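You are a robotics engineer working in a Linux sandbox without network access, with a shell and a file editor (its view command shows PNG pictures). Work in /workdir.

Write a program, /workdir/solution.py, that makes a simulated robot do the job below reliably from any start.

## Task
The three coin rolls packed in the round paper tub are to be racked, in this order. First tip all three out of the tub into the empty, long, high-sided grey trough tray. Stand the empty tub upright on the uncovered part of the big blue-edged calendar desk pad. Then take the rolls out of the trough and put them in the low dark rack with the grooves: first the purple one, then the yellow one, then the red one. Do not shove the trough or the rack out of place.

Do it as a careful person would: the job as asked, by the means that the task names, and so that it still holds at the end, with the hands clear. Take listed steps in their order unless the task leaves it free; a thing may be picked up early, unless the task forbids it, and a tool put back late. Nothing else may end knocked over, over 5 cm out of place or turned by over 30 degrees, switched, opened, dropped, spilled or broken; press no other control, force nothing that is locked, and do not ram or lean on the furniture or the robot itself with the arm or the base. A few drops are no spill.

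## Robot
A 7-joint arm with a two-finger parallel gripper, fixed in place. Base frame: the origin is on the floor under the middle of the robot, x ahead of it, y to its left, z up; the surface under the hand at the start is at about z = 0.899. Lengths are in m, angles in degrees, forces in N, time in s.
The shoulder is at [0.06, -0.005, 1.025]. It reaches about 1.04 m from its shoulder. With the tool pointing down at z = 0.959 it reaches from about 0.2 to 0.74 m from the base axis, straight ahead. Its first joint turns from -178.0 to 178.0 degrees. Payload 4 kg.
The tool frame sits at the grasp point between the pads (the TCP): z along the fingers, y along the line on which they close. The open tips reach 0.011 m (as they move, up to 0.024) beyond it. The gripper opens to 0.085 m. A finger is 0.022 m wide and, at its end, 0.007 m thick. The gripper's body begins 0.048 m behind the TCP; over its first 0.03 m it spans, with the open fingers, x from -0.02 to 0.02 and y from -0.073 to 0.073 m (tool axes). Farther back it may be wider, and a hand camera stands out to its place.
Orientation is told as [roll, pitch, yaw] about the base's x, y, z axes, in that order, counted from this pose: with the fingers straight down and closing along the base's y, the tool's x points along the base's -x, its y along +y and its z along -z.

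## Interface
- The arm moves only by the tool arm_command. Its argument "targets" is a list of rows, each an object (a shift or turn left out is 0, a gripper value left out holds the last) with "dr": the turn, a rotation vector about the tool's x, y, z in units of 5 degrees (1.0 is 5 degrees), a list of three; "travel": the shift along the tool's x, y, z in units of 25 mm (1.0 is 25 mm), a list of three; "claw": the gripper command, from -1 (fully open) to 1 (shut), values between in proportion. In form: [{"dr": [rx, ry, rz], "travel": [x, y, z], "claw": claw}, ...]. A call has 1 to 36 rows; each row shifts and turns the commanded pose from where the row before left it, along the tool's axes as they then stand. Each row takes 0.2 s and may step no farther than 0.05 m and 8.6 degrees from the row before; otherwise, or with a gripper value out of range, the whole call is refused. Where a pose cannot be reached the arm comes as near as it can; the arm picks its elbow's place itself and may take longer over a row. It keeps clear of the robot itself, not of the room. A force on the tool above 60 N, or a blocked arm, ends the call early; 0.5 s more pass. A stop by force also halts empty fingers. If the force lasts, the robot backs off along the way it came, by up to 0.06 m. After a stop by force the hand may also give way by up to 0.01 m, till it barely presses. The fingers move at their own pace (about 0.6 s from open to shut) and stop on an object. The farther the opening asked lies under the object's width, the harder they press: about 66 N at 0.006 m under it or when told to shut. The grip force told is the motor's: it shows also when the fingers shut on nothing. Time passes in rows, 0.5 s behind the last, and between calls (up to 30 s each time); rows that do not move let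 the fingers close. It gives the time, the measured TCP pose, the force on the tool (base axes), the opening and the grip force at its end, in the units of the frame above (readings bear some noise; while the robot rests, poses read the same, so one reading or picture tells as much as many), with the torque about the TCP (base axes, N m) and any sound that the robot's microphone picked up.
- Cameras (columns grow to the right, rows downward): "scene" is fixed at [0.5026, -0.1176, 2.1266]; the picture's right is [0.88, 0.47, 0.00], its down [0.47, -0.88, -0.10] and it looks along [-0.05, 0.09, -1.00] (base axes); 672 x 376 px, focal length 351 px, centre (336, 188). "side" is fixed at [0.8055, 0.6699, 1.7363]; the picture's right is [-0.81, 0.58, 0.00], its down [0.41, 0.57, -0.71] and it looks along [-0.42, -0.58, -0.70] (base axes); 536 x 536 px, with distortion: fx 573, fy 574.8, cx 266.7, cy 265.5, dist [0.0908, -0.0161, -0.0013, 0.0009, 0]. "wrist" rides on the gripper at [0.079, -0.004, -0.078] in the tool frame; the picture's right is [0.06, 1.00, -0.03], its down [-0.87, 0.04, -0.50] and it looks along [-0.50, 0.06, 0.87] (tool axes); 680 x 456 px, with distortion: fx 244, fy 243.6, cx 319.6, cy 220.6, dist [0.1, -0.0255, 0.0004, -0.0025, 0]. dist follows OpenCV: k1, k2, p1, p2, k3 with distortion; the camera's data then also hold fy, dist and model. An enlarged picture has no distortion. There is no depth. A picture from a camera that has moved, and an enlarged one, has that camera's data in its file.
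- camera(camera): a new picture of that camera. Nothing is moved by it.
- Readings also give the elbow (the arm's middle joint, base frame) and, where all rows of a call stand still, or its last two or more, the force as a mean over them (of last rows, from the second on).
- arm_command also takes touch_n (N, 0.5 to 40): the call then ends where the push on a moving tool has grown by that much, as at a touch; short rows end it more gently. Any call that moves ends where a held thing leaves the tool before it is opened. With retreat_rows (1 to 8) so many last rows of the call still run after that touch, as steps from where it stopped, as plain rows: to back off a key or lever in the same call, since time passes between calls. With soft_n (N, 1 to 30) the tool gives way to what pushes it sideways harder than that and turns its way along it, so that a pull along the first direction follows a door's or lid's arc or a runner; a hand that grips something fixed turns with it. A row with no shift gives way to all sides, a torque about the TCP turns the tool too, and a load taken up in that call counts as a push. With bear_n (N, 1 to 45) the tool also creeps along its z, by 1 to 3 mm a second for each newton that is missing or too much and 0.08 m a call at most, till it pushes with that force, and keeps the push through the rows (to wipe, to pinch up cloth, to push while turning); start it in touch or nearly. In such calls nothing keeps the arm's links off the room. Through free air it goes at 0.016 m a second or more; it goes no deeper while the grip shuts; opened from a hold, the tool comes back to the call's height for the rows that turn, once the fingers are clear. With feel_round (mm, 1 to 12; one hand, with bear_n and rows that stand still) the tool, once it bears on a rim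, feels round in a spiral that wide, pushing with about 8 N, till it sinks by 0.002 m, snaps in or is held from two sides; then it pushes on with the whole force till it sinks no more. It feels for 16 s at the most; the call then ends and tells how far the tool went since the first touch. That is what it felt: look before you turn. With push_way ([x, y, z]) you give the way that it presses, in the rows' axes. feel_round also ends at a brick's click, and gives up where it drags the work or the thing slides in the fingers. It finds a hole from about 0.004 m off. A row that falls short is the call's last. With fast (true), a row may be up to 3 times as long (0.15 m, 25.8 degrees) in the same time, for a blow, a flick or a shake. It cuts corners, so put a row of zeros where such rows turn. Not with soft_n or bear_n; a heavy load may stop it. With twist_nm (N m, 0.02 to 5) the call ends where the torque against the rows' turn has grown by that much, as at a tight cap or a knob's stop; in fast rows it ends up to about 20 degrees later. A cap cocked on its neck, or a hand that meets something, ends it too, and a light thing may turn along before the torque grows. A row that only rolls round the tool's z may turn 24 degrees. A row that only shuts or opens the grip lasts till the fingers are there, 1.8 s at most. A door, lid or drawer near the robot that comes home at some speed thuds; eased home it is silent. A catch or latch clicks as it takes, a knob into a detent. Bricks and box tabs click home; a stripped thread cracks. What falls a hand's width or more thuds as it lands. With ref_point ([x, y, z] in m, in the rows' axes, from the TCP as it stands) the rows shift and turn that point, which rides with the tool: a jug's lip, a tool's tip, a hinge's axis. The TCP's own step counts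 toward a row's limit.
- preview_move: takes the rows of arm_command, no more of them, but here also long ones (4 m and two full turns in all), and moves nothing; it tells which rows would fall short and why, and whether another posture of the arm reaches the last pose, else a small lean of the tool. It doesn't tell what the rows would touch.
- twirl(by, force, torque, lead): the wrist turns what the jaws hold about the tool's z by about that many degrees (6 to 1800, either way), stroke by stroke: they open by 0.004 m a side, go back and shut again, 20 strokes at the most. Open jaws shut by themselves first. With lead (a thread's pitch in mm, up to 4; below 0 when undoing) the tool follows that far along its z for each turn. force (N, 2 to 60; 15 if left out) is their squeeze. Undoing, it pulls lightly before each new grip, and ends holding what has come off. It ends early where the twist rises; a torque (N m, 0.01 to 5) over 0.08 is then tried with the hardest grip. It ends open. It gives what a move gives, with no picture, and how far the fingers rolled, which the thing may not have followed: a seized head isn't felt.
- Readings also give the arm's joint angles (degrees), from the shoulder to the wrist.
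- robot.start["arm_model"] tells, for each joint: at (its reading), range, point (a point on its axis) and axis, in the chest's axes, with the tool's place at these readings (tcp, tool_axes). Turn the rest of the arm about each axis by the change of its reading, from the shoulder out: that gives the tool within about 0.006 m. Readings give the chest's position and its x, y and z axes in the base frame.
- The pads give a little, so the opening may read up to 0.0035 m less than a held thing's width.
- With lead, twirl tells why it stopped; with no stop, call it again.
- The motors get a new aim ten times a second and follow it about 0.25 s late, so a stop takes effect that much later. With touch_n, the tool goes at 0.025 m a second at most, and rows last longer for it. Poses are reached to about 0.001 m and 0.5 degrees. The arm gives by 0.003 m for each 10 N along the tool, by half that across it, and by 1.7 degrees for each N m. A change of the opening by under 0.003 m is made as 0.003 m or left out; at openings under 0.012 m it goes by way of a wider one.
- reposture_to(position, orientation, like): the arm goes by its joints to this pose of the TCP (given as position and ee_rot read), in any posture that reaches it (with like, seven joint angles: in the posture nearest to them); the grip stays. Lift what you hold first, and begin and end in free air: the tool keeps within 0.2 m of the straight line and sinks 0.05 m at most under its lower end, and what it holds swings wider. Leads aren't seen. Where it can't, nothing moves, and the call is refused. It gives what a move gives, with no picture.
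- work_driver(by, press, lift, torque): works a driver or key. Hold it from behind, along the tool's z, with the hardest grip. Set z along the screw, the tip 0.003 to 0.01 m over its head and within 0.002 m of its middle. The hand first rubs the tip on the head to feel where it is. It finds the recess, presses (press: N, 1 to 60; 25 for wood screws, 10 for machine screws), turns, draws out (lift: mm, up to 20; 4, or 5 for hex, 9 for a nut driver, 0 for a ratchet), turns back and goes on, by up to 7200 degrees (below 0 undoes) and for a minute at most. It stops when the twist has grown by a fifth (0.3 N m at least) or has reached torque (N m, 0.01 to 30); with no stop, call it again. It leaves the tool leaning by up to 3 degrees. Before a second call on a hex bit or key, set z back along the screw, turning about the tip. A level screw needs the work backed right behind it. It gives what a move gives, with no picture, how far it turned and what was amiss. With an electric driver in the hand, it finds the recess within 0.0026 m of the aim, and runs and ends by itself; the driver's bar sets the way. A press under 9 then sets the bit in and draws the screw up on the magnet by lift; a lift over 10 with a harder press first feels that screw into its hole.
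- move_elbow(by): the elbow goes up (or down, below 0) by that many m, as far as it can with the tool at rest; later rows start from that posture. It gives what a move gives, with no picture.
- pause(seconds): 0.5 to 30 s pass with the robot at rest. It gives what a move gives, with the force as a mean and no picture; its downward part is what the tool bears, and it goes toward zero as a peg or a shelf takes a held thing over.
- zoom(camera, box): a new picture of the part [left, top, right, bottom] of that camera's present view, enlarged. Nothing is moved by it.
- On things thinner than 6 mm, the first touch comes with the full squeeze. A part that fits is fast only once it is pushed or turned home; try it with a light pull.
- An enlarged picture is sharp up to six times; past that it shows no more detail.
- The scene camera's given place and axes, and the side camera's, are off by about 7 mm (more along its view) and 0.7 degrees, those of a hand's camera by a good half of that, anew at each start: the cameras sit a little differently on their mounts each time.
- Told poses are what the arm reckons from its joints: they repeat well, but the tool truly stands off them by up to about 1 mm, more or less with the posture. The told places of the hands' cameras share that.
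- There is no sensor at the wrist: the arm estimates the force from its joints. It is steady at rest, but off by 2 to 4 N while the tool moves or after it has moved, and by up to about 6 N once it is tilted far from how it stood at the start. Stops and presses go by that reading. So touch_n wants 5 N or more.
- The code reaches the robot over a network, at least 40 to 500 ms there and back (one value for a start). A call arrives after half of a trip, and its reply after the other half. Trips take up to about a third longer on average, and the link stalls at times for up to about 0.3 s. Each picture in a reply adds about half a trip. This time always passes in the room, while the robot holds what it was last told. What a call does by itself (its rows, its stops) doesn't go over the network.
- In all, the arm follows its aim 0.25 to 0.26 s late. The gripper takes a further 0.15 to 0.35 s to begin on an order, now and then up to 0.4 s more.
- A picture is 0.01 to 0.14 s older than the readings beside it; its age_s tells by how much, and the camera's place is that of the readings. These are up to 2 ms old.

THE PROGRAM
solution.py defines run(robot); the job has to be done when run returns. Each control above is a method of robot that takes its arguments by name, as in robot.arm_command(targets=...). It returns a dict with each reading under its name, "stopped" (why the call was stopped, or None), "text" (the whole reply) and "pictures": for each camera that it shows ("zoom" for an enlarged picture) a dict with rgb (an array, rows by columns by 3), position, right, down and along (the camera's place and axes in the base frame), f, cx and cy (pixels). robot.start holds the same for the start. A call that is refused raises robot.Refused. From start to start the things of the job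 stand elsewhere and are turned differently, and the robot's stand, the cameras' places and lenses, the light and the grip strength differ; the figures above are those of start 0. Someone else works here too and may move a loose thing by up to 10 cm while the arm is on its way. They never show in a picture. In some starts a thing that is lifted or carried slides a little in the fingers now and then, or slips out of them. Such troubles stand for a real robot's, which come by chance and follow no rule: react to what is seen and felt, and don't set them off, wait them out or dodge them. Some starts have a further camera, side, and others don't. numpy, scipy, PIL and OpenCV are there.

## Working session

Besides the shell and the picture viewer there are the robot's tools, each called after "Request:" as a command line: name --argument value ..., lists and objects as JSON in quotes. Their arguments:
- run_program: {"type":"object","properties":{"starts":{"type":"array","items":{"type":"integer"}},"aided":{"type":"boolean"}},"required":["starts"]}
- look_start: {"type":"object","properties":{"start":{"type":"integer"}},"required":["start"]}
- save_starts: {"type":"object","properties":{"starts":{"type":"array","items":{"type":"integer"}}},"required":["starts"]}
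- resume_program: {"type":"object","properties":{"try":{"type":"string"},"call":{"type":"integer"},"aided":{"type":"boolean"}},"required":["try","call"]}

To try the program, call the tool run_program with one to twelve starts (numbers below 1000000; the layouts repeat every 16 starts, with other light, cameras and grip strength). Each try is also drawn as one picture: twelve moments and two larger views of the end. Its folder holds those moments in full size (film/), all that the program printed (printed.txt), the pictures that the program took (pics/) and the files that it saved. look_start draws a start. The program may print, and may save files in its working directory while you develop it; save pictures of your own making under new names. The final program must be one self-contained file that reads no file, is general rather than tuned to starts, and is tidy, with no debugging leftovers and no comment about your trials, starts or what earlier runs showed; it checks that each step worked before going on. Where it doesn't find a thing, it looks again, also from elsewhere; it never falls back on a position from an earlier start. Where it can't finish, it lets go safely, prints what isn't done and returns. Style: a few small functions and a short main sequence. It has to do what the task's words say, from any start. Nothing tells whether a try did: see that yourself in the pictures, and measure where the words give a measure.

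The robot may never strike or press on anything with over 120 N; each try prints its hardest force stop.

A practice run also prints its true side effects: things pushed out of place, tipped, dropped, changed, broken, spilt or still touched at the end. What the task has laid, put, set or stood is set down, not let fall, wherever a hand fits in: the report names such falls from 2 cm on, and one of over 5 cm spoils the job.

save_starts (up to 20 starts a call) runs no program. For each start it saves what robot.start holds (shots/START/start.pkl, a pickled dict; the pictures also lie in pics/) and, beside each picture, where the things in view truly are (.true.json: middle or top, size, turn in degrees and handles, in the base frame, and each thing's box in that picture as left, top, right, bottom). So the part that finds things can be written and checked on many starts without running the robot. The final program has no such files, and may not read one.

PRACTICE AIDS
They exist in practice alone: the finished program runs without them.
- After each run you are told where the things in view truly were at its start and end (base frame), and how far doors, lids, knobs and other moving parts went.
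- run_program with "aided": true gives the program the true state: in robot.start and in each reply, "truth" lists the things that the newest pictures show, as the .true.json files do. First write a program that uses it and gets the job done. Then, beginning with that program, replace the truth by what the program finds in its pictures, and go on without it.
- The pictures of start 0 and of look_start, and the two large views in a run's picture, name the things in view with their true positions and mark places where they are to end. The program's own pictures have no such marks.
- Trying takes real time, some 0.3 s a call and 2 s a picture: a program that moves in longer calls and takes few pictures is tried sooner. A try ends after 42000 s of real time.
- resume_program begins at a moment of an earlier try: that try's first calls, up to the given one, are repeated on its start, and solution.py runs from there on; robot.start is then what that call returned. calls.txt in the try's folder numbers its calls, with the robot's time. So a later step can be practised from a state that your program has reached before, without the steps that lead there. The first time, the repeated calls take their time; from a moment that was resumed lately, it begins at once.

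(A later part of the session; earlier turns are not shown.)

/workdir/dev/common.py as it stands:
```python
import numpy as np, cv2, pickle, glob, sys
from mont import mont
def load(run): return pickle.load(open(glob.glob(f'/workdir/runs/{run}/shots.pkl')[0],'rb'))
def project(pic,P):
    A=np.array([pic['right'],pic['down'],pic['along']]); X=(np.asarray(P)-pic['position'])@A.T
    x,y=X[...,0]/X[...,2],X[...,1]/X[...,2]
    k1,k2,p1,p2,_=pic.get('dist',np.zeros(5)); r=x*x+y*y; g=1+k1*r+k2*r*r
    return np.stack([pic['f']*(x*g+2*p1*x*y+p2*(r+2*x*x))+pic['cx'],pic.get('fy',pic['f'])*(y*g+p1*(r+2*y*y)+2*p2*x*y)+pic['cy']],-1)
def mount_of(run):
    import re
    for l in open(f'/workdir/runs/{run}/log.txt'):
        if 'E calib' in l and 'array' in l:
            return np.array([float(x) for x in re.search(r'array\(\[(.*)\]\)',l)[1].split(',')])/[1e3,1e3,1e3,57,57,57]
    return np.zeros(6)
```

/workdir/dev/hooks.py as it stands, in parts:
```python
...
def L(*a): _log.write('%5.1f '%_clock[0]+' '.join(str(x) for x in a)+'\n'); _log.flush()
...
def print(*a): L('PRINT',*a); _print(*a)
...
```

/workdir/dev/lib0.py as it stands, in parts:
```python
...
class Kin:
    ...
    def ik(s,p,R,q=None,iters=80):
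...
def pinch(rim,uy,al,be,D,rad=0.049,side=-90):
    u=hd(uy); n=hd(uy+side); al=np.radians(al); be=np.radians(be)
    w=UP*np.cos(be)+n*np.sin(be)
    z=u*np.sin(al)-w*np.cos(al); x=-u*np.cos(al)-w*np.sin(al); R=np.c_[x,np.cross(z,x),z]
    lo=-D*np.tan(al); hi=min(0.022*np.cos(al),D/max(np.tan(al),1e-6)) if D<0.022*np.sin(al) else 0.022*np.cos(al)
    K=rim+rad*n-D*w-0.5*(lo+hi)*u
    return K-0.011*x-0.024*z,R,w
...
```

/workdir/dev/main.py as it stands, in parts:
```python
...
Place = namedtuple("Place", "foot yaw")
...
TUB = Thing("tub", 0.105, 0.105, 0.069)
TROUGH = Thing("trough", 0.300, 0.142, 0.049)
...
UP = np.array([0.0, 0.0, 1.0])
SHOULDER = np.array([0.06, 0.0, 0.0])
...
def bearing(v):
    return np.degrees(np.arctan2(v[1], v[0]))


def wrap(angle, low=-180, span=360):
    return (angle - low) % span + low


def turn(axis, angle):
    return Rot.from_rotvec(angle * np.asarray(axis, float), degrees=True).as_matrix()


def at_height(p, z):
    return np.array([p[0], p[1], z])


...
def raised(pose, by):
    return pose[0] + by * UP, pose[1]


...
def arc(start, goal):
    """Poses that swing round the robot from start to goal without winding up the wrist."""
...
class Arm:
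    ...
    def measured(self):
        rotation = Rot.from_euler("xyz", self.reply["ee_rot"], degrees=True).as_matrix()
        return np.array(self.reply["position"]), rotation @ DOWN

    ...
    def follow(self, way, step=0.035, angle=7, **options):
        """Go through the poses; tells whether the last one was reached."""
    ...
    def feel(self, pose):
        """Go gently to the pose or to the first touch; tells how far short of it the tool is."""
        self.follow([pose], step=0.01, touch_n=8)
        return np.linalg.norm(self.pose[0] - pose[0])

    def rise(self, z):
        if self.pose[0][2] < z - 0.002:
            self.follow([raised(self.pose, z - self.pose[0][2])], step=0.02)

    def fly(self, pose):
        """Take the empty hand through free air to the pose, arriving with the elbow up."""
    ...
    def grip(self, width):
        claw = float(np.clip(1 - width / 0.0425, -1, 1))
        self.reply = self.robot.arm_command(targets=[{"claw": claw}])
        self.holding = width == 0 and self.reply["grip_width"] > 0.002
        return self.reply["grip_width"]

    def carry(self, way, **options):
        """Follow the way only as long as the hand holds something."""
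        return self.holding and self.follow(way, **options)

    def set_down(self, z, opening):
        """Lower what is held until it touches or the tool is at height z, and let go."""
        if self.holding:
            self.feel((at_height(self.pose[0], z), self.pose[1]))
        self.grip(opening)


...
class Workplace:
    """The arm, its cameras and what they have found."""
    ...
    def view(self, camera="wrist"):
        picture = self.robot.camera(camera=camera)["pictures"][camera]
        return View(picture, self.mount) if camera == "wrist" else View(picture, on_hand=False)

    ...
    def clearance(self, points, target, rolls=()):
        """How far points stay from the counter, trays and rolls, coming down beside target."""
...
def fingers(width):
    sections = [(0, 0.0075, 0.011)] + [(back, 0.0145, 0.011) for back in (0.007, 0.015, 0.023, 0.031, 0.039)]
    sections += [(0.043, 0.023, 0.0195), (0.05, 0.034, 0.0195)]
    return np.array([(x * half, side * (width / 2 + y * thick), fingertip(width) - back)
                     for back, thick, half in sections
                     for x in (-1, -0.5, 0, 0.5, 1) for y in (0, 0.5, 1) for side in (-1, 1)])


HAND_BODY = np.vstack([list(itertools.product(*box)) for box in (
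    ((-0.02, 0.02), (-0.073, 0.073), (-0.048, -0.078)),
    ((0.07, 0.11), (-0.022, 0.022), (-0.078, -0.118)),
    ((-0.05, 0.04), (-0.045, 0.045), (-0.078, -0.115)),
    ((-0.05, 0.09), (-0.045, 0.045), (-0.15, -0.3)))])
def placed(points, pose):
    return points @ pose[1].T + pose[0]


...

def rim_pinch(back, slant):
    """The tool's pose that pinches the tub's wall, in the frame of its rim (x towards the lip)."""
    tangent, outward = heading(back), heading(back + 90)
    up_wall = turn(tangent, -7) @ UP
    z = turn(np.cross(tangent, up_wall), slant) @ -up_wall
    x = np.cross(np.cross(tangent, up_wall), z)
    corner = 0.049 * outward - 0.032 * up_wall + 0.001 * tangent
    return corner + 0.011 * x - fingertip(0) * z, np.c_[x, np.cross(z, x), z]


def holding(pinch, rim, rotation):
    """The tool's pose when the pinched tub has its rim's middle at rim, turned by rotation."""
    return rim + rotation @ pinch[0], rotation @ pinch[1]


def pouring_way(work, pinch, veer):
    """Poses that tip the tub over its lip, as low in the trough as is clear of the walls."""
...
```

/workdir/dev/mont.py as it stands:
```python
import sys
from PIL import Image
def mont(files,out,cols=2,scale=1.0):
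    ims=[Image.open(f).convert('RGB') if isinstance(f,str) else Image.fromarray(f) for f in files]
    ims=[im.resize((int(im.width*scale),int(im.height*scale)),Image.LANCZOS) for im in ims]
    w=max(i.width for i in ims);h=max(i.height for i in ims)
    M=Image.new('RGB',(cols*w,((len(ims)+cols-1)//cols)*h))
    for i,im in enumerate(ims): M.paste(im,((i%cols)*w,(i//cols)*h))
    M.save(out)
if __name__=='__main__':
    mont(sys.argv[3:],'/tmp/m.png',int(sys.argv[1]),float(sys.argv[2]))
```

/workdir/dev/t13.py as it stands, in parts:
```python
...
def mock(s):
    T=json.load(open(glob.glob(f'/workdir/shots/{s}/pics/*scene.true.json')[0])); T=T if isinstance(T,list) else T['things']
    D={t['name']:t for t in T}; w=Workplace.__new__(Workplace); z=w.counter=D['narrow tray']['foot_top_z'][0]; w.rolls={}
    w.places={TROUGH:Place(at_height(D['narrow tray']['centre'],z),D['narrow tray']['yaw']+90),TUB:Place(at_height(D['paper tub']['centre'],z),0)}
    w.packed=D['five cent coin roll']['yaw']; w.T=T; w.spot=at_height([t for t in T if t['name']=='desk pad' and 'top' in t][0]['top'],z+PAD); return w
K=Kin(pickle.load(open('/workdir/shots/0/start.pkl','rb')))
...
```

View /workdir/runs/025_start45/film.png

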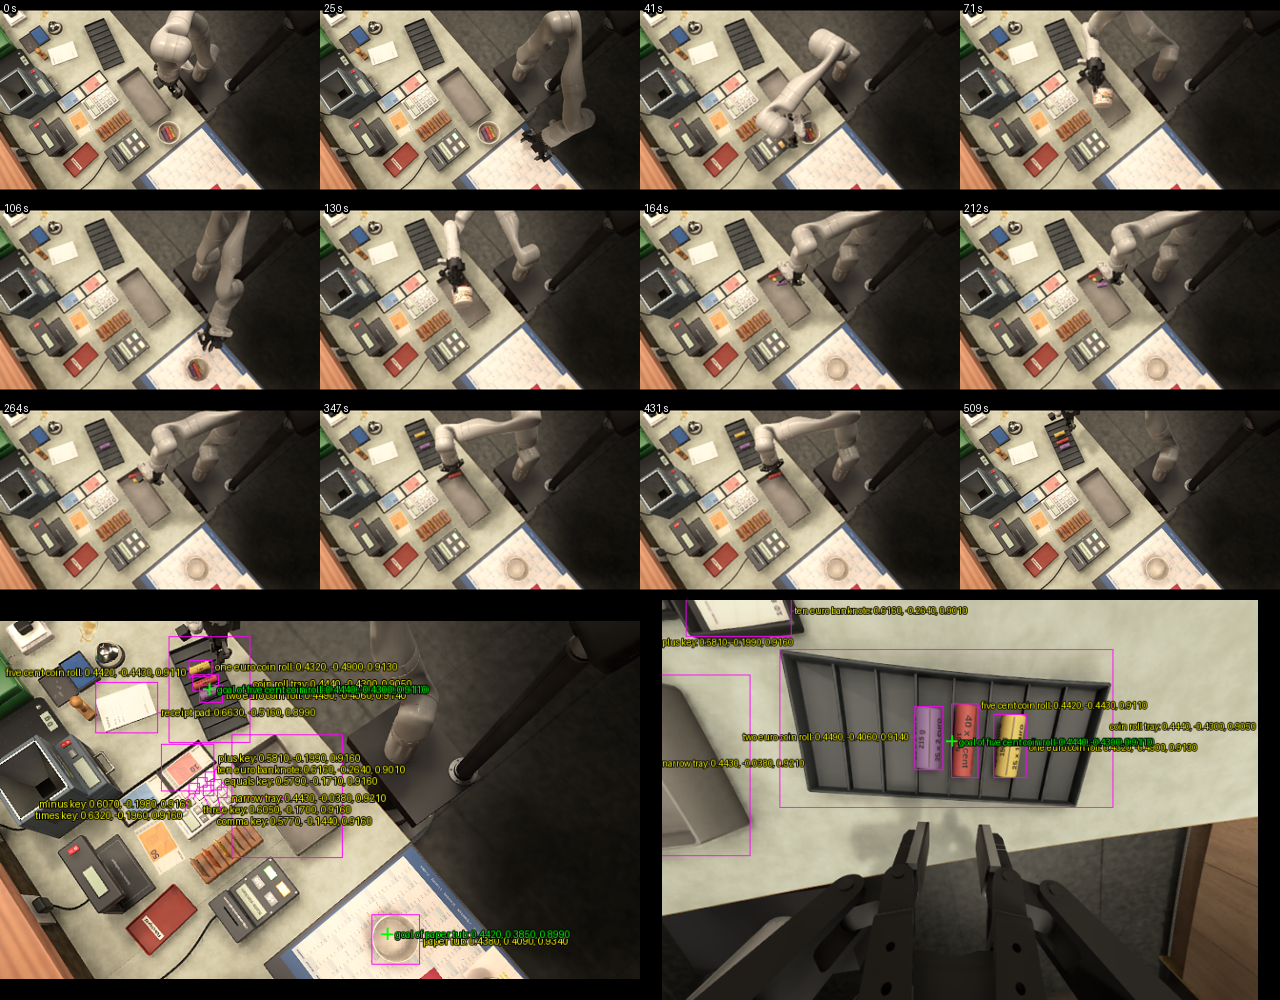

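```bash
cd /workdir && for r in runs/025* runs/024_start44; do echo $r; grep -E "arm_co 1 " $r/log.txt | sed -E 's/.* w ([0-9.]+) g ([0-9]+).*/\1:\2/' | grep -v ":0$" | tr '\n' ' '; echo; done; ls runs/022_start33; head -c 1500 runs/022_start33/calls.txt; grep -n "def rim_pinch" -A10 dev/main_v2.py; grep -n "rim_pinch(\|itertools.product((0, 180)" dev/main_v2.py; cat dev/t13.py | head -80
```

```text
runs/025_start37
0.0077:38 0.0571:37 0.0604:38 0.0689:38 
runs/025_start45
0.0076:26 0.0076:26 0.0:20 0.0:21 0.0265:26 0.0:21 0.0:21 0.0:21 0.0:20 0.0239:26 0.0:19 0.0:18 0.0:19 0.0:18 0.0:18 0.0:19 0.0:18 0.0:18 0.0:19 0.0:18 0.0:18 0.0:19 0.0:19 0.0:19 0.0221:25 
runs/025_start47
0.0071:61 0.0568:61 0.0:46 0.0:46 0.06:60 0.0689:61 
runs/024_start44
0.0073:52 0.0567:53 0.0605:52 0.0689:52 
calls.txt
film
film.png
log.txt
pics
printed.txt
shots.pkl
solution.py
1 0.2 s camera
2 11.8 s reposture_to
3 12.2 s camera
4 13.4 s arm_command
5 19.9 s reposture_to
6 20.2 s camera
7 24.6 s reposture_to
8 25.0 s camera
9 26.2 s camera
10 35.1 s reposture_to
11 35.5 s camera
12 36.7 s camera
13 37.3 s camera
14 45.2 s reposture_to
15 45.7 s camera
16 47.9 s arm_command
17 52.2 s reposture_to
18 52.7 s preview_move
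19 53.1 s camera
20 54.6 s arm_command
21 57.1 s arm_command
22 58.6 s arm_command
23 60.7 s arm_command
24 65.9 s arm_command
25 70.7 s arm_command
26 76.5 s arm_command
27 81.2 s arm_command
28 85.5 s arm_command
29 87.8 s arm_command
30 89.4 s arm_command
31 90.7 s arm_command
32 91.5 s preview_move
33 98.3 s reposture_to
34 98.7 s camera
35 99.5 s camera
36 108.5 s reposture_to
37 108.9 s camera
38 114.4 s reposture_to
39 114.9 s camera
40 117.6 s arm_command
41 122.5 s reposture_to
42 123.0 s camera
43 124.0 s preview_move
44 125.2 s arm_command
45 126.3 s arm_command
46 129.4 s arm_command
47 131.4 s arm_command
48 133.4 s arm_command
49 137.9 s arm_command
50 139.9 s arm_command
51 141.9 s arm_command
52 143.8 s arm_command
53 149.9 s reposture_to
54 150.3 s camera
55 155.8 s reposture_to
56 156.3 s camera
57 158.7 s arm_command
58 163.5 s reposture_to
59 163.9 s camera
60 165.0 s preview_move
61 166.1 s arm_command
62 167.2 s arm_command
63 170.4 s arm_command
64 172.6 s arm_command
65 174.5 s arm_command
66 178.8 s arm_command
67 180.8 s arm_command
68 182.3 s arm_command
69 184.2 s arm_command
70 190.3 s reposture_to
71 190.603:def rim_pinch(back, slant, depth=0.022):
604-    """The tool's pose that pinches the tub's wall, in the frame of its rim (x towards the lip)."""
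605-    tangent, outward = heading(-back), heading(-back - 90)
606-    up_wall = turn(tangent, 7) @ UP
607-    z = turn(np.cross(tangent, up_wall), slant) @ -up_wall
608-    x = np.cross(np.cross(up_wall, tangent), z)
609-    corner = 0.049 * outward - depth * up_wall + 0.001 * tangent
610-    return corner - 0.011 * x - fingertip(0) * z, np.c_[x, np.cross(z, x), z]
611-
612-
613-def holding(pinch, rim, rotation):
603:def rim_pinch(back, slant, depth=0.022):
657:    for flip, (back, slant), veer in itertools.product((0, 180), ((35, 40), (35, 47), (25, 50), (35, 28)), (0, -10)):
658:        pinch = rim_pinch(back, slant)
import main,pickle,json,glob,sys,builtins
from main import *
src=open('lib0.py').read(); exec(src[src.index('class Kin'):src.index('def eul')])
def pinch2(back,slant,depth,side,cam):
    p,R=rim_pinch(back,slant,depth)
    if side<0: M=np.diag([1.,-1,1]); p=M@p; R=M@R@M
    if cam<0: R=R@turn(UP,180)
    return p,R
def mock(s):
    T=json.load(open(glob.glob(f'/workdir/shots/{s}/pics/*scene.true.json')[0])); T=T if isinstance(T,list) else T['things']
    D={t['name']:t for t in T}; w=Workplace.__new__(Workplace); z=w.counter=D['narrow tray']['foot_top_z'][0]; w.rolls={}
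    w.places={TROUGH:Place(at_height(D['narrow tray']['centre'],z),D['narrow tray']['yaw']+90),TUB:Place(at_height(D['paper tub']['centre'],z),0)}
    w.packed=D['five cent coin roll']['yaw']; w.T=T; w.spot=at_height([t for t in T if t['name']=='desk pad' and 'top' in t][0]['top'],z+PAD); return w
K=Kin(pickle.load(open('/workdir/shots/0/start.pkl','rb')))
def test(w,pinch,veer=0):
    foot=w.places[TUB].foot; az=bearing(foot-SHOULDER); facing=wrap(w.packed+90,az-110,180)
    best=None
    pour=pouring_way(w,pinch,veer)
    for flip in (0,180):
        pose=holding(pinch,foot+TUB.height*UP,turn(UP,facing+flip)); gap=w.clearance(placed(np.vstack([fingers(0.021),HAND_BODY]),pose),foot)
        way=[pose,raised(pose,.08)]+arc(raised(pose,.08),pour[0])+pour[1:]
        q=None; err=0; marg=999; Q=[]
        for p,R in way:
            q,e=K.ik(p,R,q,60 if q is None else 25); err=max(err,e); Q.append(np.degrees(q))
        Q=np.array(Q); m=np.minimum(Q-np.degrees(K.lim[:,0]),np.degrees(K.lim[:,1])-Q).min(0)
        r=(err<0.002 and gap>0.003,m[5],m[3],m[6],flip)
        if best is None or r[0]>best[0]: best=r
        if r[0]: break
    lip=(pour[6][0]-pour[6][1]@pinch[1].T@pinch[0])[2]-0.0525-w.counter
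    pts=np.vstack([placed(HAND_BODY,p) for p in pour]); low=pts[:,2].min()-w.counter
    far=pts[pts[:,0]>0.55]; lowfar=far[:,2].min()-w.counter if len(far) else 0.3
    return best+(lip,low,lowfar)
if __name__=='__main__':
  W=[mock(s) for s in (0,1,2,6,9,10,12,14)]
  for back,slant,depth,side,cam in eval(sys.argv[1]):
    r=np.array([test(w,pinch2(back,slant,depth,side,cam)) for w in W],float)
    print(back,slant,depth,side,cam,'ok',''.join('01'[int(x)] for x in r[:,0]),'flip',''.join('01'[int(x>0)] for x in r[:,4]),'q6m',r[:,1].round().astype(int),'lip',(1000*r[[0,5],5]).round(),'low',round(1000*r[:,6].min()),'far',round(1000*r[:,7].min()),flush=True)
```

```bash
cd /workdir/dev && cat > t15.py <<'E'
import t13,sys
from t13 import *
def test(w,pinch,veer=0,last=10):
    foot=w.places[TUB].foot; az=bearing(foot-SHOULDER); facing=wrap(w.packed+90,az-110,180)
    best=None
    pour=pouring_way(w,pinch,veer)[:last]
    for flip in (0,180):
        pose=holding(pinch,foot+TUB.height*UP,turn(UP,facing+flip)); gap=w.clearance(placed(np.vstack([fingers(0.019),HAND_BODY]),pose),foot)
        way=[pose,raised(pose,.08)]+arc(raised(pose,.08),pour[0])+pour[1:]
        q=None; err=0; marg=999; Q=[]
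        for p,R in way:
            q,e=K.ik(p,R,q,60 if q is None else 25); err=max(err,e); Q.append(np.degrees(q))
        Q=np.array(Q); m=np.minimum(Q-np.degrees(K.lim[:,0]),np.degrees(K.lim[:,1])-Q).min(0)
        r=(err<0.002 and gap>0.003,m[5],m[3],m[6],flip)
        if best is None or r[0]>best[0]: best=r
        if r[0]: break
    lip=(pour[7][0]-pour[7][1]@pinch[1].T@pinch[0])[2]-0.0525-w.counter
    pts=np.vstack([placed(HAND_BODY,p) for p in pour]); low=pts[:,2].min()-w.counter
    far=pts[pts[:,0]>0.55]; lowfar=far[:,2].min()-w.counter if len(far) else 0.3
    return best+(lip,low,lowfar)
W=[mock(s) for s in (0,1,2,6,9,13,15,10,12,14)]
print(np.degrees(K.lim).round().tolist())
for back,slant,veer,last in eval(sys.argv[1]):
    r=np.array([test(w,rim_pinch(back,slant),veer,last) for w in W],float)
    print(back,slant,veer,last,'ok',''.join('01'[int(x)] for x in r[:,0]),'flip',''.join('01'[int(x>0)] for x in r[:,4]),'q6m',r[:,1].round().astype(int),'q4m',r[:,2].min().round(),'lip',(1000*r[[0,7,8,9],5]).round(),'low',round(1000*r[:,6].min()),'far',round(1000*r[:,7].min()),flush=True)
E
time python t15.py "[(b,s,0,l) for b in (60,75,90) for s in (25,40,50) for l in (9,10)]"
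```

```text
[[-175.0, 175.0], [-126.0, 126.0], [-175.0, 175.0], [2.0, 145.0], [-175.0, 175.0], [-117.0, 117.0], [-175.0, 175.0]]
60 25 0 9 ok 1111111111 flip 0000000000 q6m [11 14  8 10  9 13 12 12 12 23] q4m 17.0 lip [30. 44. 44. 44.] low 57 far 57
60 25 0 10 ok 1111111111 flip 0000000000 q6m [ 8 12  6  7  6 10 10  8  8 16] q4m 17.0 lip [30. 44. 44. 44.] low 57 far 57
60 40 0 9 ok 1111111111 flip 0000000000 q6m [20 27 17 19 18 25 24 22 22 34] q4m 5.0 lip [30. 44. 44. 44.] low 60 far 65
60 40 0 10 ok 1111111111 flip 0000000000 q6m [15 22 13 14 14 20 19 16 16 28] q4m 5.0 lip [30. 44. 44. 44.] low 58 far 63
60 50 0 9 ok 1111101110 flip 0000000000 q6m [27 36 26 26 27 33 32 28 29 43] q4m 0.0 lip [30. 44. 44. 44.] low 67 far 116
60 50 0 10 ok 1111101110 flip 0000000000 q6m [24 31 22 22 23 28 28 24 25 43] q4m 0.0 lip [30. 44. 44. 44.] low 59 far 95
75 25 0 9 ok 1111111111 flip 0000000000 q6m [10 14  9 10  9 13 12 12 12 22] q4m 12.0 lip [30. 44. 44. 44.] low 58 far 66
75 25 0 10 ok 1111111111 flip 0000000000 q6m [ 8 11  6  7  7 10 10  8  8 14] q4m 12.0 lip [30. 44. 44. 44.] low 58 far 66
75 40 0 9 ok 1111111110 flip 0000000000 q6m [18 24 16 17 16 22 21 20 20 50] q4m 0.0 lip [30. 44. 44. 44.] low 54 far 76
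75 40 0 10 ok 1111111110 flip 0000000000 q6m [13 18 13 13 13 16 16 14 14 50] q4m 0.0 lip [30. 44. 44. 44.] low 54 far 76
75 50 0 9 ok 1011111100 flip 0000000000 q6m [24 25 23 23 24 28 28 25 17 35] q4m 0.0 lip [30. 44. 44. 44.] low 58 far 300
75 50 0 10 ok 1011111100 flip 0000000000 q6m [20 23 19 19 19 24 23 21 15 31] q4m 0.0 lip [30. 44. 44. 44.] low 58 far 300
90 25 0 9 ok 1111111111 flip 0000000000 q6m [10 13  8  9  9 12 11 11 11 19] q4m 7.0 lip [30. 44. 44. 44.] low 58 far 81
90 25 0 10 ok 1111111111 flip 0000000000 q6m [ 7 10  6  7  7 10  9  8  8 13] q4m 7.0 lip [30. 44. 44. 44.] low 57 far 81
90 40 0 9 ok 1111111110 flip 0000000000 q6m [14 18 13 13 13 16 15 15 14 39] q4m 0.0 lip [30. 44. 44. 44.] low 58 far 108
90 40 0 10 ok 1111111110 flip 0000000000 q6m [11 13 11 11 11 13 13 12 12 39] q4m 0.0 lip [30. 44. 44. 44.] low 58 far 108
90 50 0 9 ok 0010111100 flip 0000000000 q6m [18 32 16 17 17 21 20 20 17 19] q4m 0.0 lip [30. 44. 44. 44.] low 58 far 300
90 50 0 10 ok 0010111100 flip 0000000000 q6m [14 32 13 13 13 16 15 14 17 19] q4m 0.0 lip [30. 44. 44. 44.] low 58 far 300
real	0m13.871s
user	0m13.928s
sys	0m0.068s
```

```bash
cd /workdir && cat > dev/p6.py <<'E'

def _run(robot):
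    work=Workplace(robot); arm=work.arm
    z=work.counter=_T['narrow tray']['foot_top_z'][0]
    work.view('scene')
    work.places[TROUGH]=Place(at_height(_T['narrow tray']['centre'],z),_T['narrow tray']['yaw']+90)
    home=at_height(_T['paper tub']['centre'],z)
    for back,slant in VARIANTS:
        L('VARIANT',back,slant)
        work.view('scene')
        foot=at_height(_T['paper tub']['centre'],z); az=bearing(foot-SHOULDER)
        facing=wrap(_T['five cent coin roll']['yaw']+90,az-110,180)
        pinch=rim_pinch(back,slant); pose=holding(pinch,foot+TUB.height*UP,turn(UP,facing))
        pour=pouring_way(work,pinch,0)
        arm.grip(0.019); arm.fly(raised(pose,.08))
        arm.follow([(pose[0] + 0.05 * UP + 0.12 * at_height(pose[0] - foot, 0), pose[1])]); arm.feel(pose); arm.grip(0)
        arm.carry([raised(pose,.08)],step=.015)
        arm.carry(arc(arm.pose,pour[0]),step=.025,angle=5.9); arm.carry(pour[1:6],angle=5)
        mid=(0.25*pour[5][0]+0.75*pour[6][0], pour[6][1]@turn(pour[6][1].T@turn(UP,wrap(work.places[TROUGH].yaw,-150,90))@[0,1,0],-2))
        arm.carry([mid],step=.008,angle=1.5)
        arm.carry([mid]*15)
        arm.carry([pour[3],pour[0]],angle=5)
        back_=holding(pinch,home+TUB.height*UP,turn(UP,facing))
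        arm.carry(arc(arm.pose,raised(back_,.08))+[raised(back_,.03)],step=.025,angle=5.9)
        arm.set_down(back_[0][2]-.004,.018); arm.rise(z+.14)
VARIANTS=[(90,28),(90,15),(100,28),(90,40),(75,28)]
E
cat dev/main.py dev/hooks.py dev/p6.py > solution.py
```

```text
(no output)
```

Request:
run_program --starts '[45]' --aided true

```text
start 45: the program ran to its end; ended at 216 s after 81 calls; force stops 0; side effects: none; picture: runs/026_start45/film.png
truly, at the start (base frame, m): paper tub middle [0.447, 0.193, 0.931], turned -99.0 degrees; narrow tray middle [0.439, -0.038, 0.921], turned 1.0 degrees; desk pad top [0.442, 0.385, 0.899], turned -87.0 degrees; two euro coin roll middle [0.464, 0.191, 0.913], turned 81.0 degrees; coin roll tray middle [0.444, -0.43, 0.905], turned 80.0 degrees; one euro coin roll middle [0.43, 0.196, 0.912], turned 77.0 degrees; five cent coin roll middle [0.445, 0.194, 0.928], turned -100.0 degrees; player card middle [0.581, -0.009, 0.944], turned -87.0 degrees; ok key middle [0.591, 0.108, 0.93], slid to -0.0 (shut 0.0, open 0.002); player card middle [0.617, -0.007, 0.944], turned -87.0 degrees; pay out key middle [0.588, 0.16, 0.93], slid to -0.0 (shut 0.0, open 0.002); plus ten key middle [0.629, 0.11, 0.93], slid to -0.0 (shut 0.0, open 0.002); plus five key middle [0.626, 0.162, 0.93], slid to -0.0 (shut 0.0, open 0.002); player card middle [0.653, -0.005, 0.944], turned -87.0 degrees; zero key middle [0.576, -0.116, 0.916], slid to -0.0 (shut 0.0, open 0.002); one key middle [0.601, -0.114, 0.916], slid to -0.0 (shut 0.0, open 0.002)
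truly, at the end (base frame, m): paper tub middle [0.445, 0.195, 0.931], turned -70.0 degrees; narrow tray middle [0.439, -0.039, 0.921], turned 1.0 degrees; desk pad top [0.442, 0.385, 0.899], turned -87.0 degrees; two euro coin roll middle [0.453, 0.211, 0.913], turned 152.0 degrees; coin roll tray middle [0.444, -0.43, 0.905], turned 80.0 degrees; one euro coin roll middle [0.443, 0.178, 0.912], turned -8.0 degrees; five cent coin roll middle [0.421, -0.159, 0.912], turned 163.0 degrees; pay out key middle [0.588, 0.16, 0.93], slid to -0.0 (shut 0.0, open 0.002); ok key middle [0.591, 0.108, 0.93], slid to -0.0 (shut 0.0, open 0.002); plus five key middle [0.626, 0.162, 0.93], slid to -0.0 (shut 0.0, open 0.002); plus ten key middle [0.629, 0.11, 0.93], slid to -0.0 (shut 0.0, open 0.002); player card middle [0.581, -0.009, 0.944], turned -87.0 degrees; player card middle [0.617, -0.007, 0.944], turned -87.0 degrees; card terminal middle [0.658, 0.138, 0.924], turned -87.0 degrees; player card middle [0.653, -0.005, 0.944], turned -87.0 degrees; card rack middle [0.651, -0.005, 0.909], turned -87.0 degrees
truly, parts that move: ok key slides from 0 (shut) to 2 (open) mm: -0 at the start, -0 to -0 on the way, -0 at the end; pay out key slides from 0 (shut) to 2 (open) mm: -0 at the start, -0 to -0 on the way, -0 at the end; plus ten key slides from 0 (shut) to 2 (open) mm: -0 at the start, -0 to -0 on the way, -0 at the end; plus five key slides from 0 (shut) to 2 (open) mm: -0 at the start, -0 to -0 on the way, -0 at the end; zero key slides from 0 (shut) to 2 (open) mm: -0 at the start, -0 to -0 on the way, -0 at the end; one key slides from 0 (shut) to 2 (open) mm: -0 at the start, -0 to -0 on the way, -0 at the end; comma key slides from 0 (shut) to 2 (open) mm: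 -0 at the start, -0 to -0 on the way, -0 at the end; equals key slides from 0 (shut) to 2 (open) mm: -0 at the start, -0 to -0 on the way, -0 at the end
```

```bash
cd /workdir && grep -A1 -E "VARIANT|tub in hand|CRASH" runs/026_start45/log.txt | grep -v -E "^--|picture" | sed -E 's/ F \[.*\]//' | cut -c1-130 | paste - - | sed -E 's/ +/ /g; s/\t[ 0-9.]+#[0-9]+ arm_co [0-9]+ \[[^]]*\]//' | cut -c1-170
```

```text
 0.0 VARIANT 90 28	 13.3 tub in hand [-12.8 44.4 31.6] tilt 0 foot 0
 13.3 #7 arm_co 1 [0.399, 0.2008, 0.9594] q [28, 8, 18, 125, -44, 40, 103] w 0.0063 g 26 	 15.3 tub in hand [-11.5 42.5 38.8] tilt 10 foot 62
 15.3 #8 arm_co 6 [0.3985, 0.2011, 1.0395] q [30, 0, 18, 115, -30, 52, 86] w 0.0067 g 26 	 18.8 tub in hand [-12.1 43.1 38.9] tilt 10 foot 63
 18.8 #9 arm_co 14 [0.4364, 0.0182, 1.0408] q [16, -7, 4, 122, 18, 40, -20] w 0.0067 g 26 	 23.5 tub in hand [-6.9 46.2 36. ] tilt 80 foot 9
 23.5 #10 arm_co 19 [0.4385, -0.0638, 1.0248] q [-28, 40, 39, 115, -67, 112, 80] w 0.0061 g 24 	 25.0 tub in hand [-6.7 46.1 36.1] tilt 86 foot 16
 25.0 #11 arm_co 4 [0.4384, -0.0675, 1.026] q [-35, 42, 29, 114, -66, 111, 78] w 0.0061 g 24 	 28.8 tub in hand [-6.7 46.3 36. ] tilt 86 foot 16
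 28.8 #12 arm_co 15 [0.4384, -0.0674, 1.0262] q [-35, 42, 29, 114, -66, 111, 78] w 0.0061 g 24 	 33.4 tub in hand [-11.9 42. 42.1] tilt 14 foot 56
 33.4 #13 arm_co 19 [0.4371, 0.0182, 1.04] q [-4, -7, -13, 121, 13, 39, -15] w 0.0067 g 26 	 37.6 tub in hand [-11.8 41.5 42.5] tilt 13 foot 5
 37.6 #14 arm_co 17 [0.3987, 0.2011, 0.9888] q [8, 5, -5, 121, -34, 42, 92] w 0.0067 g 26 	 39.7 tub in hand [-10.3 44.1 37.2] tilt 8 foot -2
 39.7 #15 arm_co 4 [0.3979, 0.2012, 0.969] q [8, 6, -6, 124, -38, 38, 96] w 0.0061 g 25 STOP stopped in row 4: the force on the 	 42.7 VARIANT 90 15
 51.9 tub in hand [-5.3 44.7 31.6] tilt 1 foot 0 q [39, 10, 12, 116, -13, 40, 58] w 0.0044 g 23 
 53.9 tub in hand [-5.5 44.9 32.4] tilt 1 foot 81 q [39, 4, 12, 106, -9, 55, 53] w 0.0044 g 23 
 57.7 tub in hand [-5.7 45.1 32.5] tilt 1 foot 81 q [31, 1, 22, 109, 10, 56, -12] w 0.0044 g 23 
 62.3 tub in hand [-4.5 46.2 31.4] tilt 80 foot 2 q [-31, 42, 28, 102, -61, 112, 72] w 0.0044 g 23 
 64.0 tub in hand [-5.1 45.7 31.1] tilt 86 foot 7 q [-38, 45, 18, 100, -60, 112, 69] w 0.0044 g 23 
 67.8 tub in hand [-4.6 46.1 31.2] tilt 86 foot 7 q [-38, 45, 18, 100, -60, 112, 69] w 0.0044 g 22 
 72.5 tub in hand [-5.8 44.9 32.5] tilt 2 foot 79 q [9, 1, 0, 109, 10, 56, -12] w 0.0044 g 23 
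 76.6 tub in hand [-5.2 44.8 32.2] tilt 1 foot 28 q [15, 7, -12, 113, -7, 45, 52] w 0.0044 g 23 
 79.0 tub in hand [-5.6 45. 32.6] tilt 1 foot 0 q [15, 9, -13, 117, -6, 39, 53] w 0.0044 g 23 STOP stopped in row 4: the force on th
 82.1 VARIANT 100 28	 92.4 tub in hand [-12. 45.2 32.1] tilt 0 foot 0
 92.4 #39 arm_co 1 [0.4032, 0.1929, 0.9595] q [-1, 14, -10, 117, -35, 48, 114] w 0.0067 g 26 	 94.4 tub in hand [-11.1 44.8 34.4] tilt 3 foot 76
 94.4 #40 arm_co 6 [0.4028, 0.1931, 1.0403] q [-1, 7, -10, 108, -30, 62, 105] w 0.0067 g 26 	 98.4 tub in hand [-11.8 44.6 34.3] tilt 3 foot 76
 98.4 #41 arm_co 16 [0.429, 0.0175, 1.0403] q [-10, -9, -13, 123, 0, 36, 10] w 0.0063 g 26 	103.0 tub in hand [-10. 46. 33.4] tilt 81 foot 6
103.0 #42 arm_co 19 [0.4309, -0.0637, 1.0243] q [-40, 40, 22, 116, -65, 106, 89] w 0.0063 g 25 	104.7 tub in hand [-9.6 46. 33.3] tilt 87 foot 11
104.7 #43 arm_co 4 [0.4308, -0.0679, 1.0246] q [-48, 44, 12, 114, -64, 105, 87] w 0.0063 g 25 	108.7 tub in hand [-9.8 45.5 33.7] tilt 88 foot 13
108.7 #44 arm_co 15 [0.4308, -0.0675, 1.0251] q [-48, 44, 12, 114, -64, 105, 87] w 0.0063 g 24 	113.1 tub in hand [-10.8 45.2 34.8] tilt 5 foot 76
113.1 #45 arm_co 18 [0.4297, 0.0179, 1.0411] q [-19, -9, -20, 123, -2, 37, 12] w 0.0063 g 25 	117.9 tub in hand [-10.2 45.8 34.2] tilt 4 foot 24
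117.9 #46 arm_co 19 [0.3989, 0.186, 0.9894] q [-8, 10, -16, 114, -32, 53, 110] w 0.0063 g 25 	120.2 tub in hand [-10. 45.7 34.2] tilt 3 foot -1
120.2 #47 arm_co 4 [0.3988, 0.1859, 0.962] q [-8, 13, -17, 118, -34, 48, 114] w 0.0063 g 25 STOP stopped in row 4: the force on 	123.2 VARIANT 90 40
133.3 tub in hand [-17.9 44.4 27.7] tilt 0 foot 0 q [-3, 44, -18, 74, -12, 96, 154] w 0.0071 g 26 
135.3 tub in hand [-18. 43.9 27.4] tilt 0 foot 80 q [-3, 40, -19, 66, -14, 107, 150] w 0.0076 g 26 
142.6 tub in hand [-18.7 43.6 27.6] tilt 0 foot 79 q [-6, -13, -15, 133, 20, 21, -23] w 0.0076 g 26 
147.2 tub in hand [-17.5 44.7 26.8] tilt 80 foot -2 q [73, -62, 105, 127, -33, 39, 41] w 0.0071 g 26 
148.8 tub in hand [-17.8 44.1 26.6] tilt 87 foot 6 q [73, -66, 107, 126, -34, 41, 40] w 0.0071 g 26 
152.5 tub in hand [-17.6 44.2 26.6] tilt 87 foot 6 q [73, -66, 107, 126, -34, 41, 40] w 0.0071 g 26 
157.0 tub in hand [-19.2 44.2 28.2] tilt 1 foot 79 q [-10, -13, -18, 133, 18, 21, -20] w 0.0076 g 25 
164.8 tub in hand [-18.5 45.1 27.5] tilt 0 foot 29 q [-4, 42, -19, 72, -12, 100, 152] w 0.0071 g 26 
167.2 tub in hand [-18. 44.8 28.5] tilt 0 foot 0 q [-4, 44, -19, 74, -11, 96, 154] w 0.0071 g 26 STOP stopped in row 4: the force on 
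170.1 VARIANT 75 28	178.5 tub in hand [-12.6 45.6 31.9] tilt 1 foot 0
178.5 #71 arm_co 1 [0.4242, 0.1512, 0.9597] q [3, 29, -4, 92, -20, 79, 150] w 0.0063 g 25 	180.4 tub in hand [-12.9 46.2 31.8] tilt 1 foot 81
180.4 #72 arm_co 6 [0.4235, 0.1509, 1.0406] q [3, 24, -5, 84, -20, 91, 146] w 0.0063 g 25 	187.6 tub in hand [-12.7 45.8 31.6] tilt 1 foot 81
187.6 #73 arm_co 32 [0.4503, 0.0171, 1.0409] q [27, -2, 8, 117, 29, 47, -47] w 0.0063 g 25 	192.2 tub in hand [-13. 45.7 31.2] tilt 80 foot -2
192.2 #74 arm_co 19 [0.4522, -0.0643, 1.0241] q [-23, 37, 40, 110, -66, 108, 60] w 0.0067 g 25 	193.8 tub in hand [-12.2 46. 31.4] tilt 86 foot 4
193.8 #75 arm_co 4 [0.4518, -0.0686, 1.025] q [-32, 39, 30, 109, -66, 108, 58] w 0.0067 g 25 	197.5 tub in hand [-12.2 46.1 31.2] tilt 86 foot 4
197.5 #76 arm_co 15 [0.4518, -0.0684, 1.0251] q [-32, 39, 30, 109, -66, 108, 58] w 0.0067 g 25 	202.2 tub in hand [-13.2 45.5 32. ] tilt 1 foot 81
202.2 #77 arm_co 19 [0.4499, 0.0166, 1.0408] q [10, -2, -7, 117, 27, 47, -45] w 0.0067 g 25 	210.1 tub in hand [-12.7 45.7 31.3] tilt 1 foot 29
210.1 #78 arm_co 35 [0.4218, 0.1513, 0.9889] q [-10, 29, -23, 89, -13, 80, 141] w 0.0063 g 25 	212.4 tub in hand [-12.1 46.2 31.5] tilt 1 foot 0
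212.4 #79 arm_co 4 [0.4221, 0.1515, 0.9598] q [-10, 31, -23, 92, -12, 76, 142] w 0.0063 g 26 STOP stopped in row 4: the force on	
```

```bash
cd /workdir && python - <<'E'
import sys; sys.path.insert(0,'dev')
from common import *
for s in load('026_start45'): print(s['clock'],[ (s['truth'][n]['centre'],s['truth'][n]['yaw']) for n in ('two euro coin roll','one euro coin roll','five cent coin roll')])
E
sed -i 's/^def rim_pinch(back, slant):/def rim_pinch(back, slant, depth=0.032):/; s/- 0.032 \* up_wall/- depth * up_wall/' dev/main.py
cat > dev/p6.py <<'E'

def _run(robot):
    work=Workplace(robot); arm=work.arm
    z=work.counter=_T['narrow tray']['foot_top_z'][0]
    work.view('scene')
    work.places[TROUGH]=Place(at_height(_T['narrow tray']['centre'],z),_T['narrow tray']['yaw']+90)
    home=at_height(_T['paper tub']['centre'],z); f0=_T['five cent coin roll']['yaw']
    def note(name):
        t=_T['paper tub']; p,R=arm.measured(); out.append('%s %s %d w%.1f'%(name,np.round(1000*R.T@(np.array(t['centre'])-p)).astype(int).tolist(),t['tilt'],1000*arm.reply['grip_width']))
    for back,slant,depth in VARIANTS:
        out=[]
        work.view('scene')
        foot=at_height(_T['paper tub']['centre'],z); az=bearing(foot-SHOULDER)
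        facing=wrap(f0+90,az-110,180)
        pinch=rim_pinch(back,slant,depth); pose=holding(pinch,foot+TUB.height*UP,turn(UP,facing))
        pour=pouring_way(work,pinch,0)
        arm.grip(0.019); arm.fly(raised(pose,.08))
        arm.follow([(pose[0] + 0.05 * UP + 0.12 * at_height(pose[0] - foot, 0), pose[1])]); arm.feel(pose); arm.grip(0); note('grip')
        arm.carry([raised(pose,.08)],step=.015); note('lift')
        arm.carry(arc(arm.pose,pour[0]),step=.025,angle=5.9); note('carry'); arm.carry(pour[1:5],angle=5)
        arm.carry([pour[4]]*10); note('72')
        arm.carry([pour[2],pour[0]],angle=5); note('up')
        back_=holding(pinch,home+TUB.height*UP,turn(UP,facing))
        arm.carry(arc(arm.pose,raised(back_,.08))+[raised(back_,.03)],step=.025,angle=5.9)
        arm.set_down(back_[0][2]-.004,.018); arm.rise(z+.14)
        L('VARIANT',back,slant,depth,' | '.join(out))
VARIANTS=[(90,15,.032),(90,28,.032),(90,28,.026),(90,20,.022),(90,28,.038),(90,40,.032),(90,20,.028),(90,28,.032),(90,15,.032),(90,0,.022)]
E
cat dev/main.py dev/hooks.py dev/p6.py > solution.py
```

```text
0.0 [([0.464, 0.191, 0.913], 81.0), ([0.43, 0.196, 0.912], 77.0), ([0.445, 0.194, 0.928], -100.0)]
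0.0 [([0.464, 0.191, 0.913], 81.0), ([0.43, 0.196, 0.912], 77.0), ([0.445, 0.194, 0.928], -100.0)]
42.7 [([0.466, 0.206, 0.913], 93.0), ([0.442, 0.196, 0.912], 93.0), ([0.466, 0.203, 0.937], -105.0)]
82.1 [([0.469, 0.204, 0.913], 104.0), ([0.447, 0.19, 0.912], 104.0), ([0.469, 0.199, 0.937], -92.0)]
123.2 [([0.459, 0.212, 0.913], 132.0), ([0.457, 0.178, 0.927], 20.0), ([0.421, -0.159, 0.912], 163.0)]
170.1 [([0.443, 0.203, 0.913], 130.0), ([0.419, 0.192, 0.93], -168.0), ([0.421, -0.159, 0.912], 163.0)]
```

Request:
run_program --starts '[45]' --aided true

```text
start 45: the program ran to its end; ended at 358 s after 151 calls; force stops 0; side effects: none; picture: runs/027_start45/film.png
truly, at the start (base frame, m): paper tub middle [0.447, 0.193, 0.931], turned -99.0 degrees; narrow tray middle [0.439, -0.038, 0.921], turned 1.0 degrees; desk pad top [0.442, 0.385, 0.899], turned -87.0 degrees; two euro coin roll middle [0.464, 0.191, 0.913], turned 81.0 degrees; coin roll tray middle [0.444, -0.43, 0.905], turned 80.0 degrees; one euro coin roll middle [0.43, 0.196, 0.912], turned 77.0 degrees; five cent coin roll middle [0.445, 0.194, 0.928], turned -100.0 degrees; player card middle [0.581, -0.009, 0.944], turned -87.0 degrees; ok key middle [0.591, 0.108, 0.93], slid to -0.0 (shut 0.0, open 0.002); player card middle [0.617, -0.007, 0.944], turned -87.0 degrees; pay out key middle [0.588, 0.16, 0.93], slid to -0.0 (shut 0.0, open 0.002); plus ten key middle [0.629, 0.11, 0.93], slid to -0.0 (shut 0.0, open 0.002); plus five key middle [0.626, 0.162, 0.93], slid to -0.0 (shut 0.0, open 0.002); player card middle [0.653, -0.005, 0.944], turned -87.0 degrees; zero key middle [0.576, -0.116, 0.916], slid to -0.0 (shut 0.0, open 0.002); one key middle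 [0.601, -0.114, 0.916], slid to -0.0 (shut 0.0, open 0.002)
truly, at the end (base frame, m): paper tub middle [0.451, 0.206, 0.931], turned -26.0 degrees; narrow tray middle [0.439, -0.038, 0.921], turned 1.0 degrees; desk pad top [0.442, 0.385, 0.899], turned -87.0 degrees; two euro coin roll middle [0.462, 0.22, 0.913], turned 147.0 degrees; coin roll tray middle [0.444, -0.43, 0.905], turned 80.0 degrees; one euro coin roll middle [0.454, 0.195, 0.912], turned 147.0 degrees; five cent coin roll middle [0.47, 0.204, 0.936], turned -93.0 degrees; pay out key middle [0.588, 0.16, 0.93], slid to -0.0 (shut 0.0, open 0.002); ok key middle [0.591, 0.108, 0.93], slid to -0.0 (shut 0.0, open 0.002); plus five key middle [0.626, 0.162, 0.93], slid to -0.0 (shut 0.0, open 0.002); plus ten key middle [0.629, 0.11, 0.93], slid to -0.0 (shut 0.0, open 0.002); player card middle [0.581, -0.009, 0.944], turned -87.0 degrees; card terminal middle [0.658, 0.138, 0.924], turned -87.0 degrees; player card middle [0.617, -0.007, 0.944], turned -87.0 degrees; player card middle [0.653, -0.005, 0.944], turned -87.0 degrees; card rack middle [0.651, -0.005, 0.909], turned -87.0 degrees
truly, parts that move: ok key slides from 0 (shut) to 2 (open) mm: -0 at the start, -0 to -0 on the way, -0 at the end; pay out key slides from 0 (shut) to 2 (open) mm: -0 at the start, -0 to -0 on the way, -0 at the end; plus ten key slides from 0 (shut) to 2 (open) mm: -0 at the start, -0 to -0 on the way, -0 at the end; plus five key slides from 0 (shut) to 2 (open) mm: -0 at the start, -0 to -0 on the way, -0 at the end; zero key slides from 0 (shut) to 2 (open) mm: -0 at the start, -0 to -0 on the way, -0 at the end; one key slides from 0 (shut) to 2 (open) mm: -0 at the start, -0 to -0 on the way, -0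 at the end; comma key slides from 0 (shut) to 2 (open) mm: -0 at the start, -0 to -0 on the way, -0 at the end; equals key slides from 0 (shut) to 2 (open) mm: -0 at the start, -0 to -0 on the way, -0 at the end
```

```bash
cd /workdir && grep -E "VARIANT|CRASH" runs/027_start45/log.txt
```

```text
 38.9 VARIANT 90 15 0.032 grip [-5, 46, 33] 1 w6.1 | lift [-5, 45, 33] 1 w6.1 | carry [-5, 45, 33] 1 w6.1 | 72 [-4, 46, 34] 71 w6.1 | up [-6, 45, 33] 1 w6.3
 74.7 VARIANT 90 28 0.032 grip [-12, 45, 32] 0 w6.7 | lift [-13, 45, 32] 0 w6.7 | carry [-13, 45, 31] 1 w6.7 | 72 [-12, 46, 31] 70 w6.7 | up [-13, 46, 31] 1 w6.7
108.6 VARIANT 90 28 0.026 grip [-15, 45, 37] 0 w6.1 | lift [-16, 45, 37] 0 w6.1 | carry [-16, 45, 37] 0 w6.1 | 72 [-14, 46, 36] 70 w6.1 | up [-16, 44, 38] 1 w6.1
142.7 VARIANT 90 20 0.022 grip [-11, 45, 44] 0 w4.4 | lift [-13, 42, 47] 5 w5.3 | carry [-12, 42, 48] 6 w5.3 | 72 [-7, 46, 46] 71 w4.4 | up [-10, 41, 52] 10 w5.3
177.8 VARIANT 90 28 0.038 grip [-11, 44, 25] 0 w6.7 | lift [-11, 43, 30] 6 w7.1 | carry [-10, 43, 35] 12 w6.7 | 72 [-5, 46, 30] 71 w5.7 | up [-10, 43, 34] 14 w6.7
215.1 VARIANT 90 40 0.032 grip [-18, 45, 28] 0 w7.6 | lift [-18, 45, 29] 1 w7.1 | carry [-18, 44, 28] 1 w7.1 | 72 [-17, 45, 28] 71 w7.1 | up [-18, 45, 29] 1 w7.1
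251.0 VARIANT 90 20 0.028 grip [-10, 45, 36] 0 w5.7 | lift [-10, 45, 36] 0 w5.7 | carry [-11, 45, 35] 1 w5.7 | 72 [-9, 46, 36] 70 w5.7 | up [-11, 45, 36] 1 w5.3
286.1 VARIANT 90 28 0.032 grip [-13, 44, 31] 0 w6.3 | lift [-13, 44, 32] 0 w6.3 | carry [-14, 45, 31] 1 w6.3 | 72 [-12, 45, 30] 70 w6.3 | up [-13, 44, 32] 1 w6.3
321.3 VARIANT 90 15 0.032 grip [-4, 46, 33] 0 w5.7 | lift [-8, 44, 36] 6 w6.3 | carry [-8, 43, 36] 5 w6.3 | 72 [-3, 46, 34] 71 w5.3 | up [-8, 43, 37] 6 w6.3
357.8 VARIANT 90 0 0.022 grip [0, 45, 42] 0 w4.4 | lift [1, 45, 43] 2 w4.4 | carry [1, 45, 43] 1 w4.4 | 72 [0, 46, 41] 71 w4.4 | up [0, 44, 44] 2 w4.4
```

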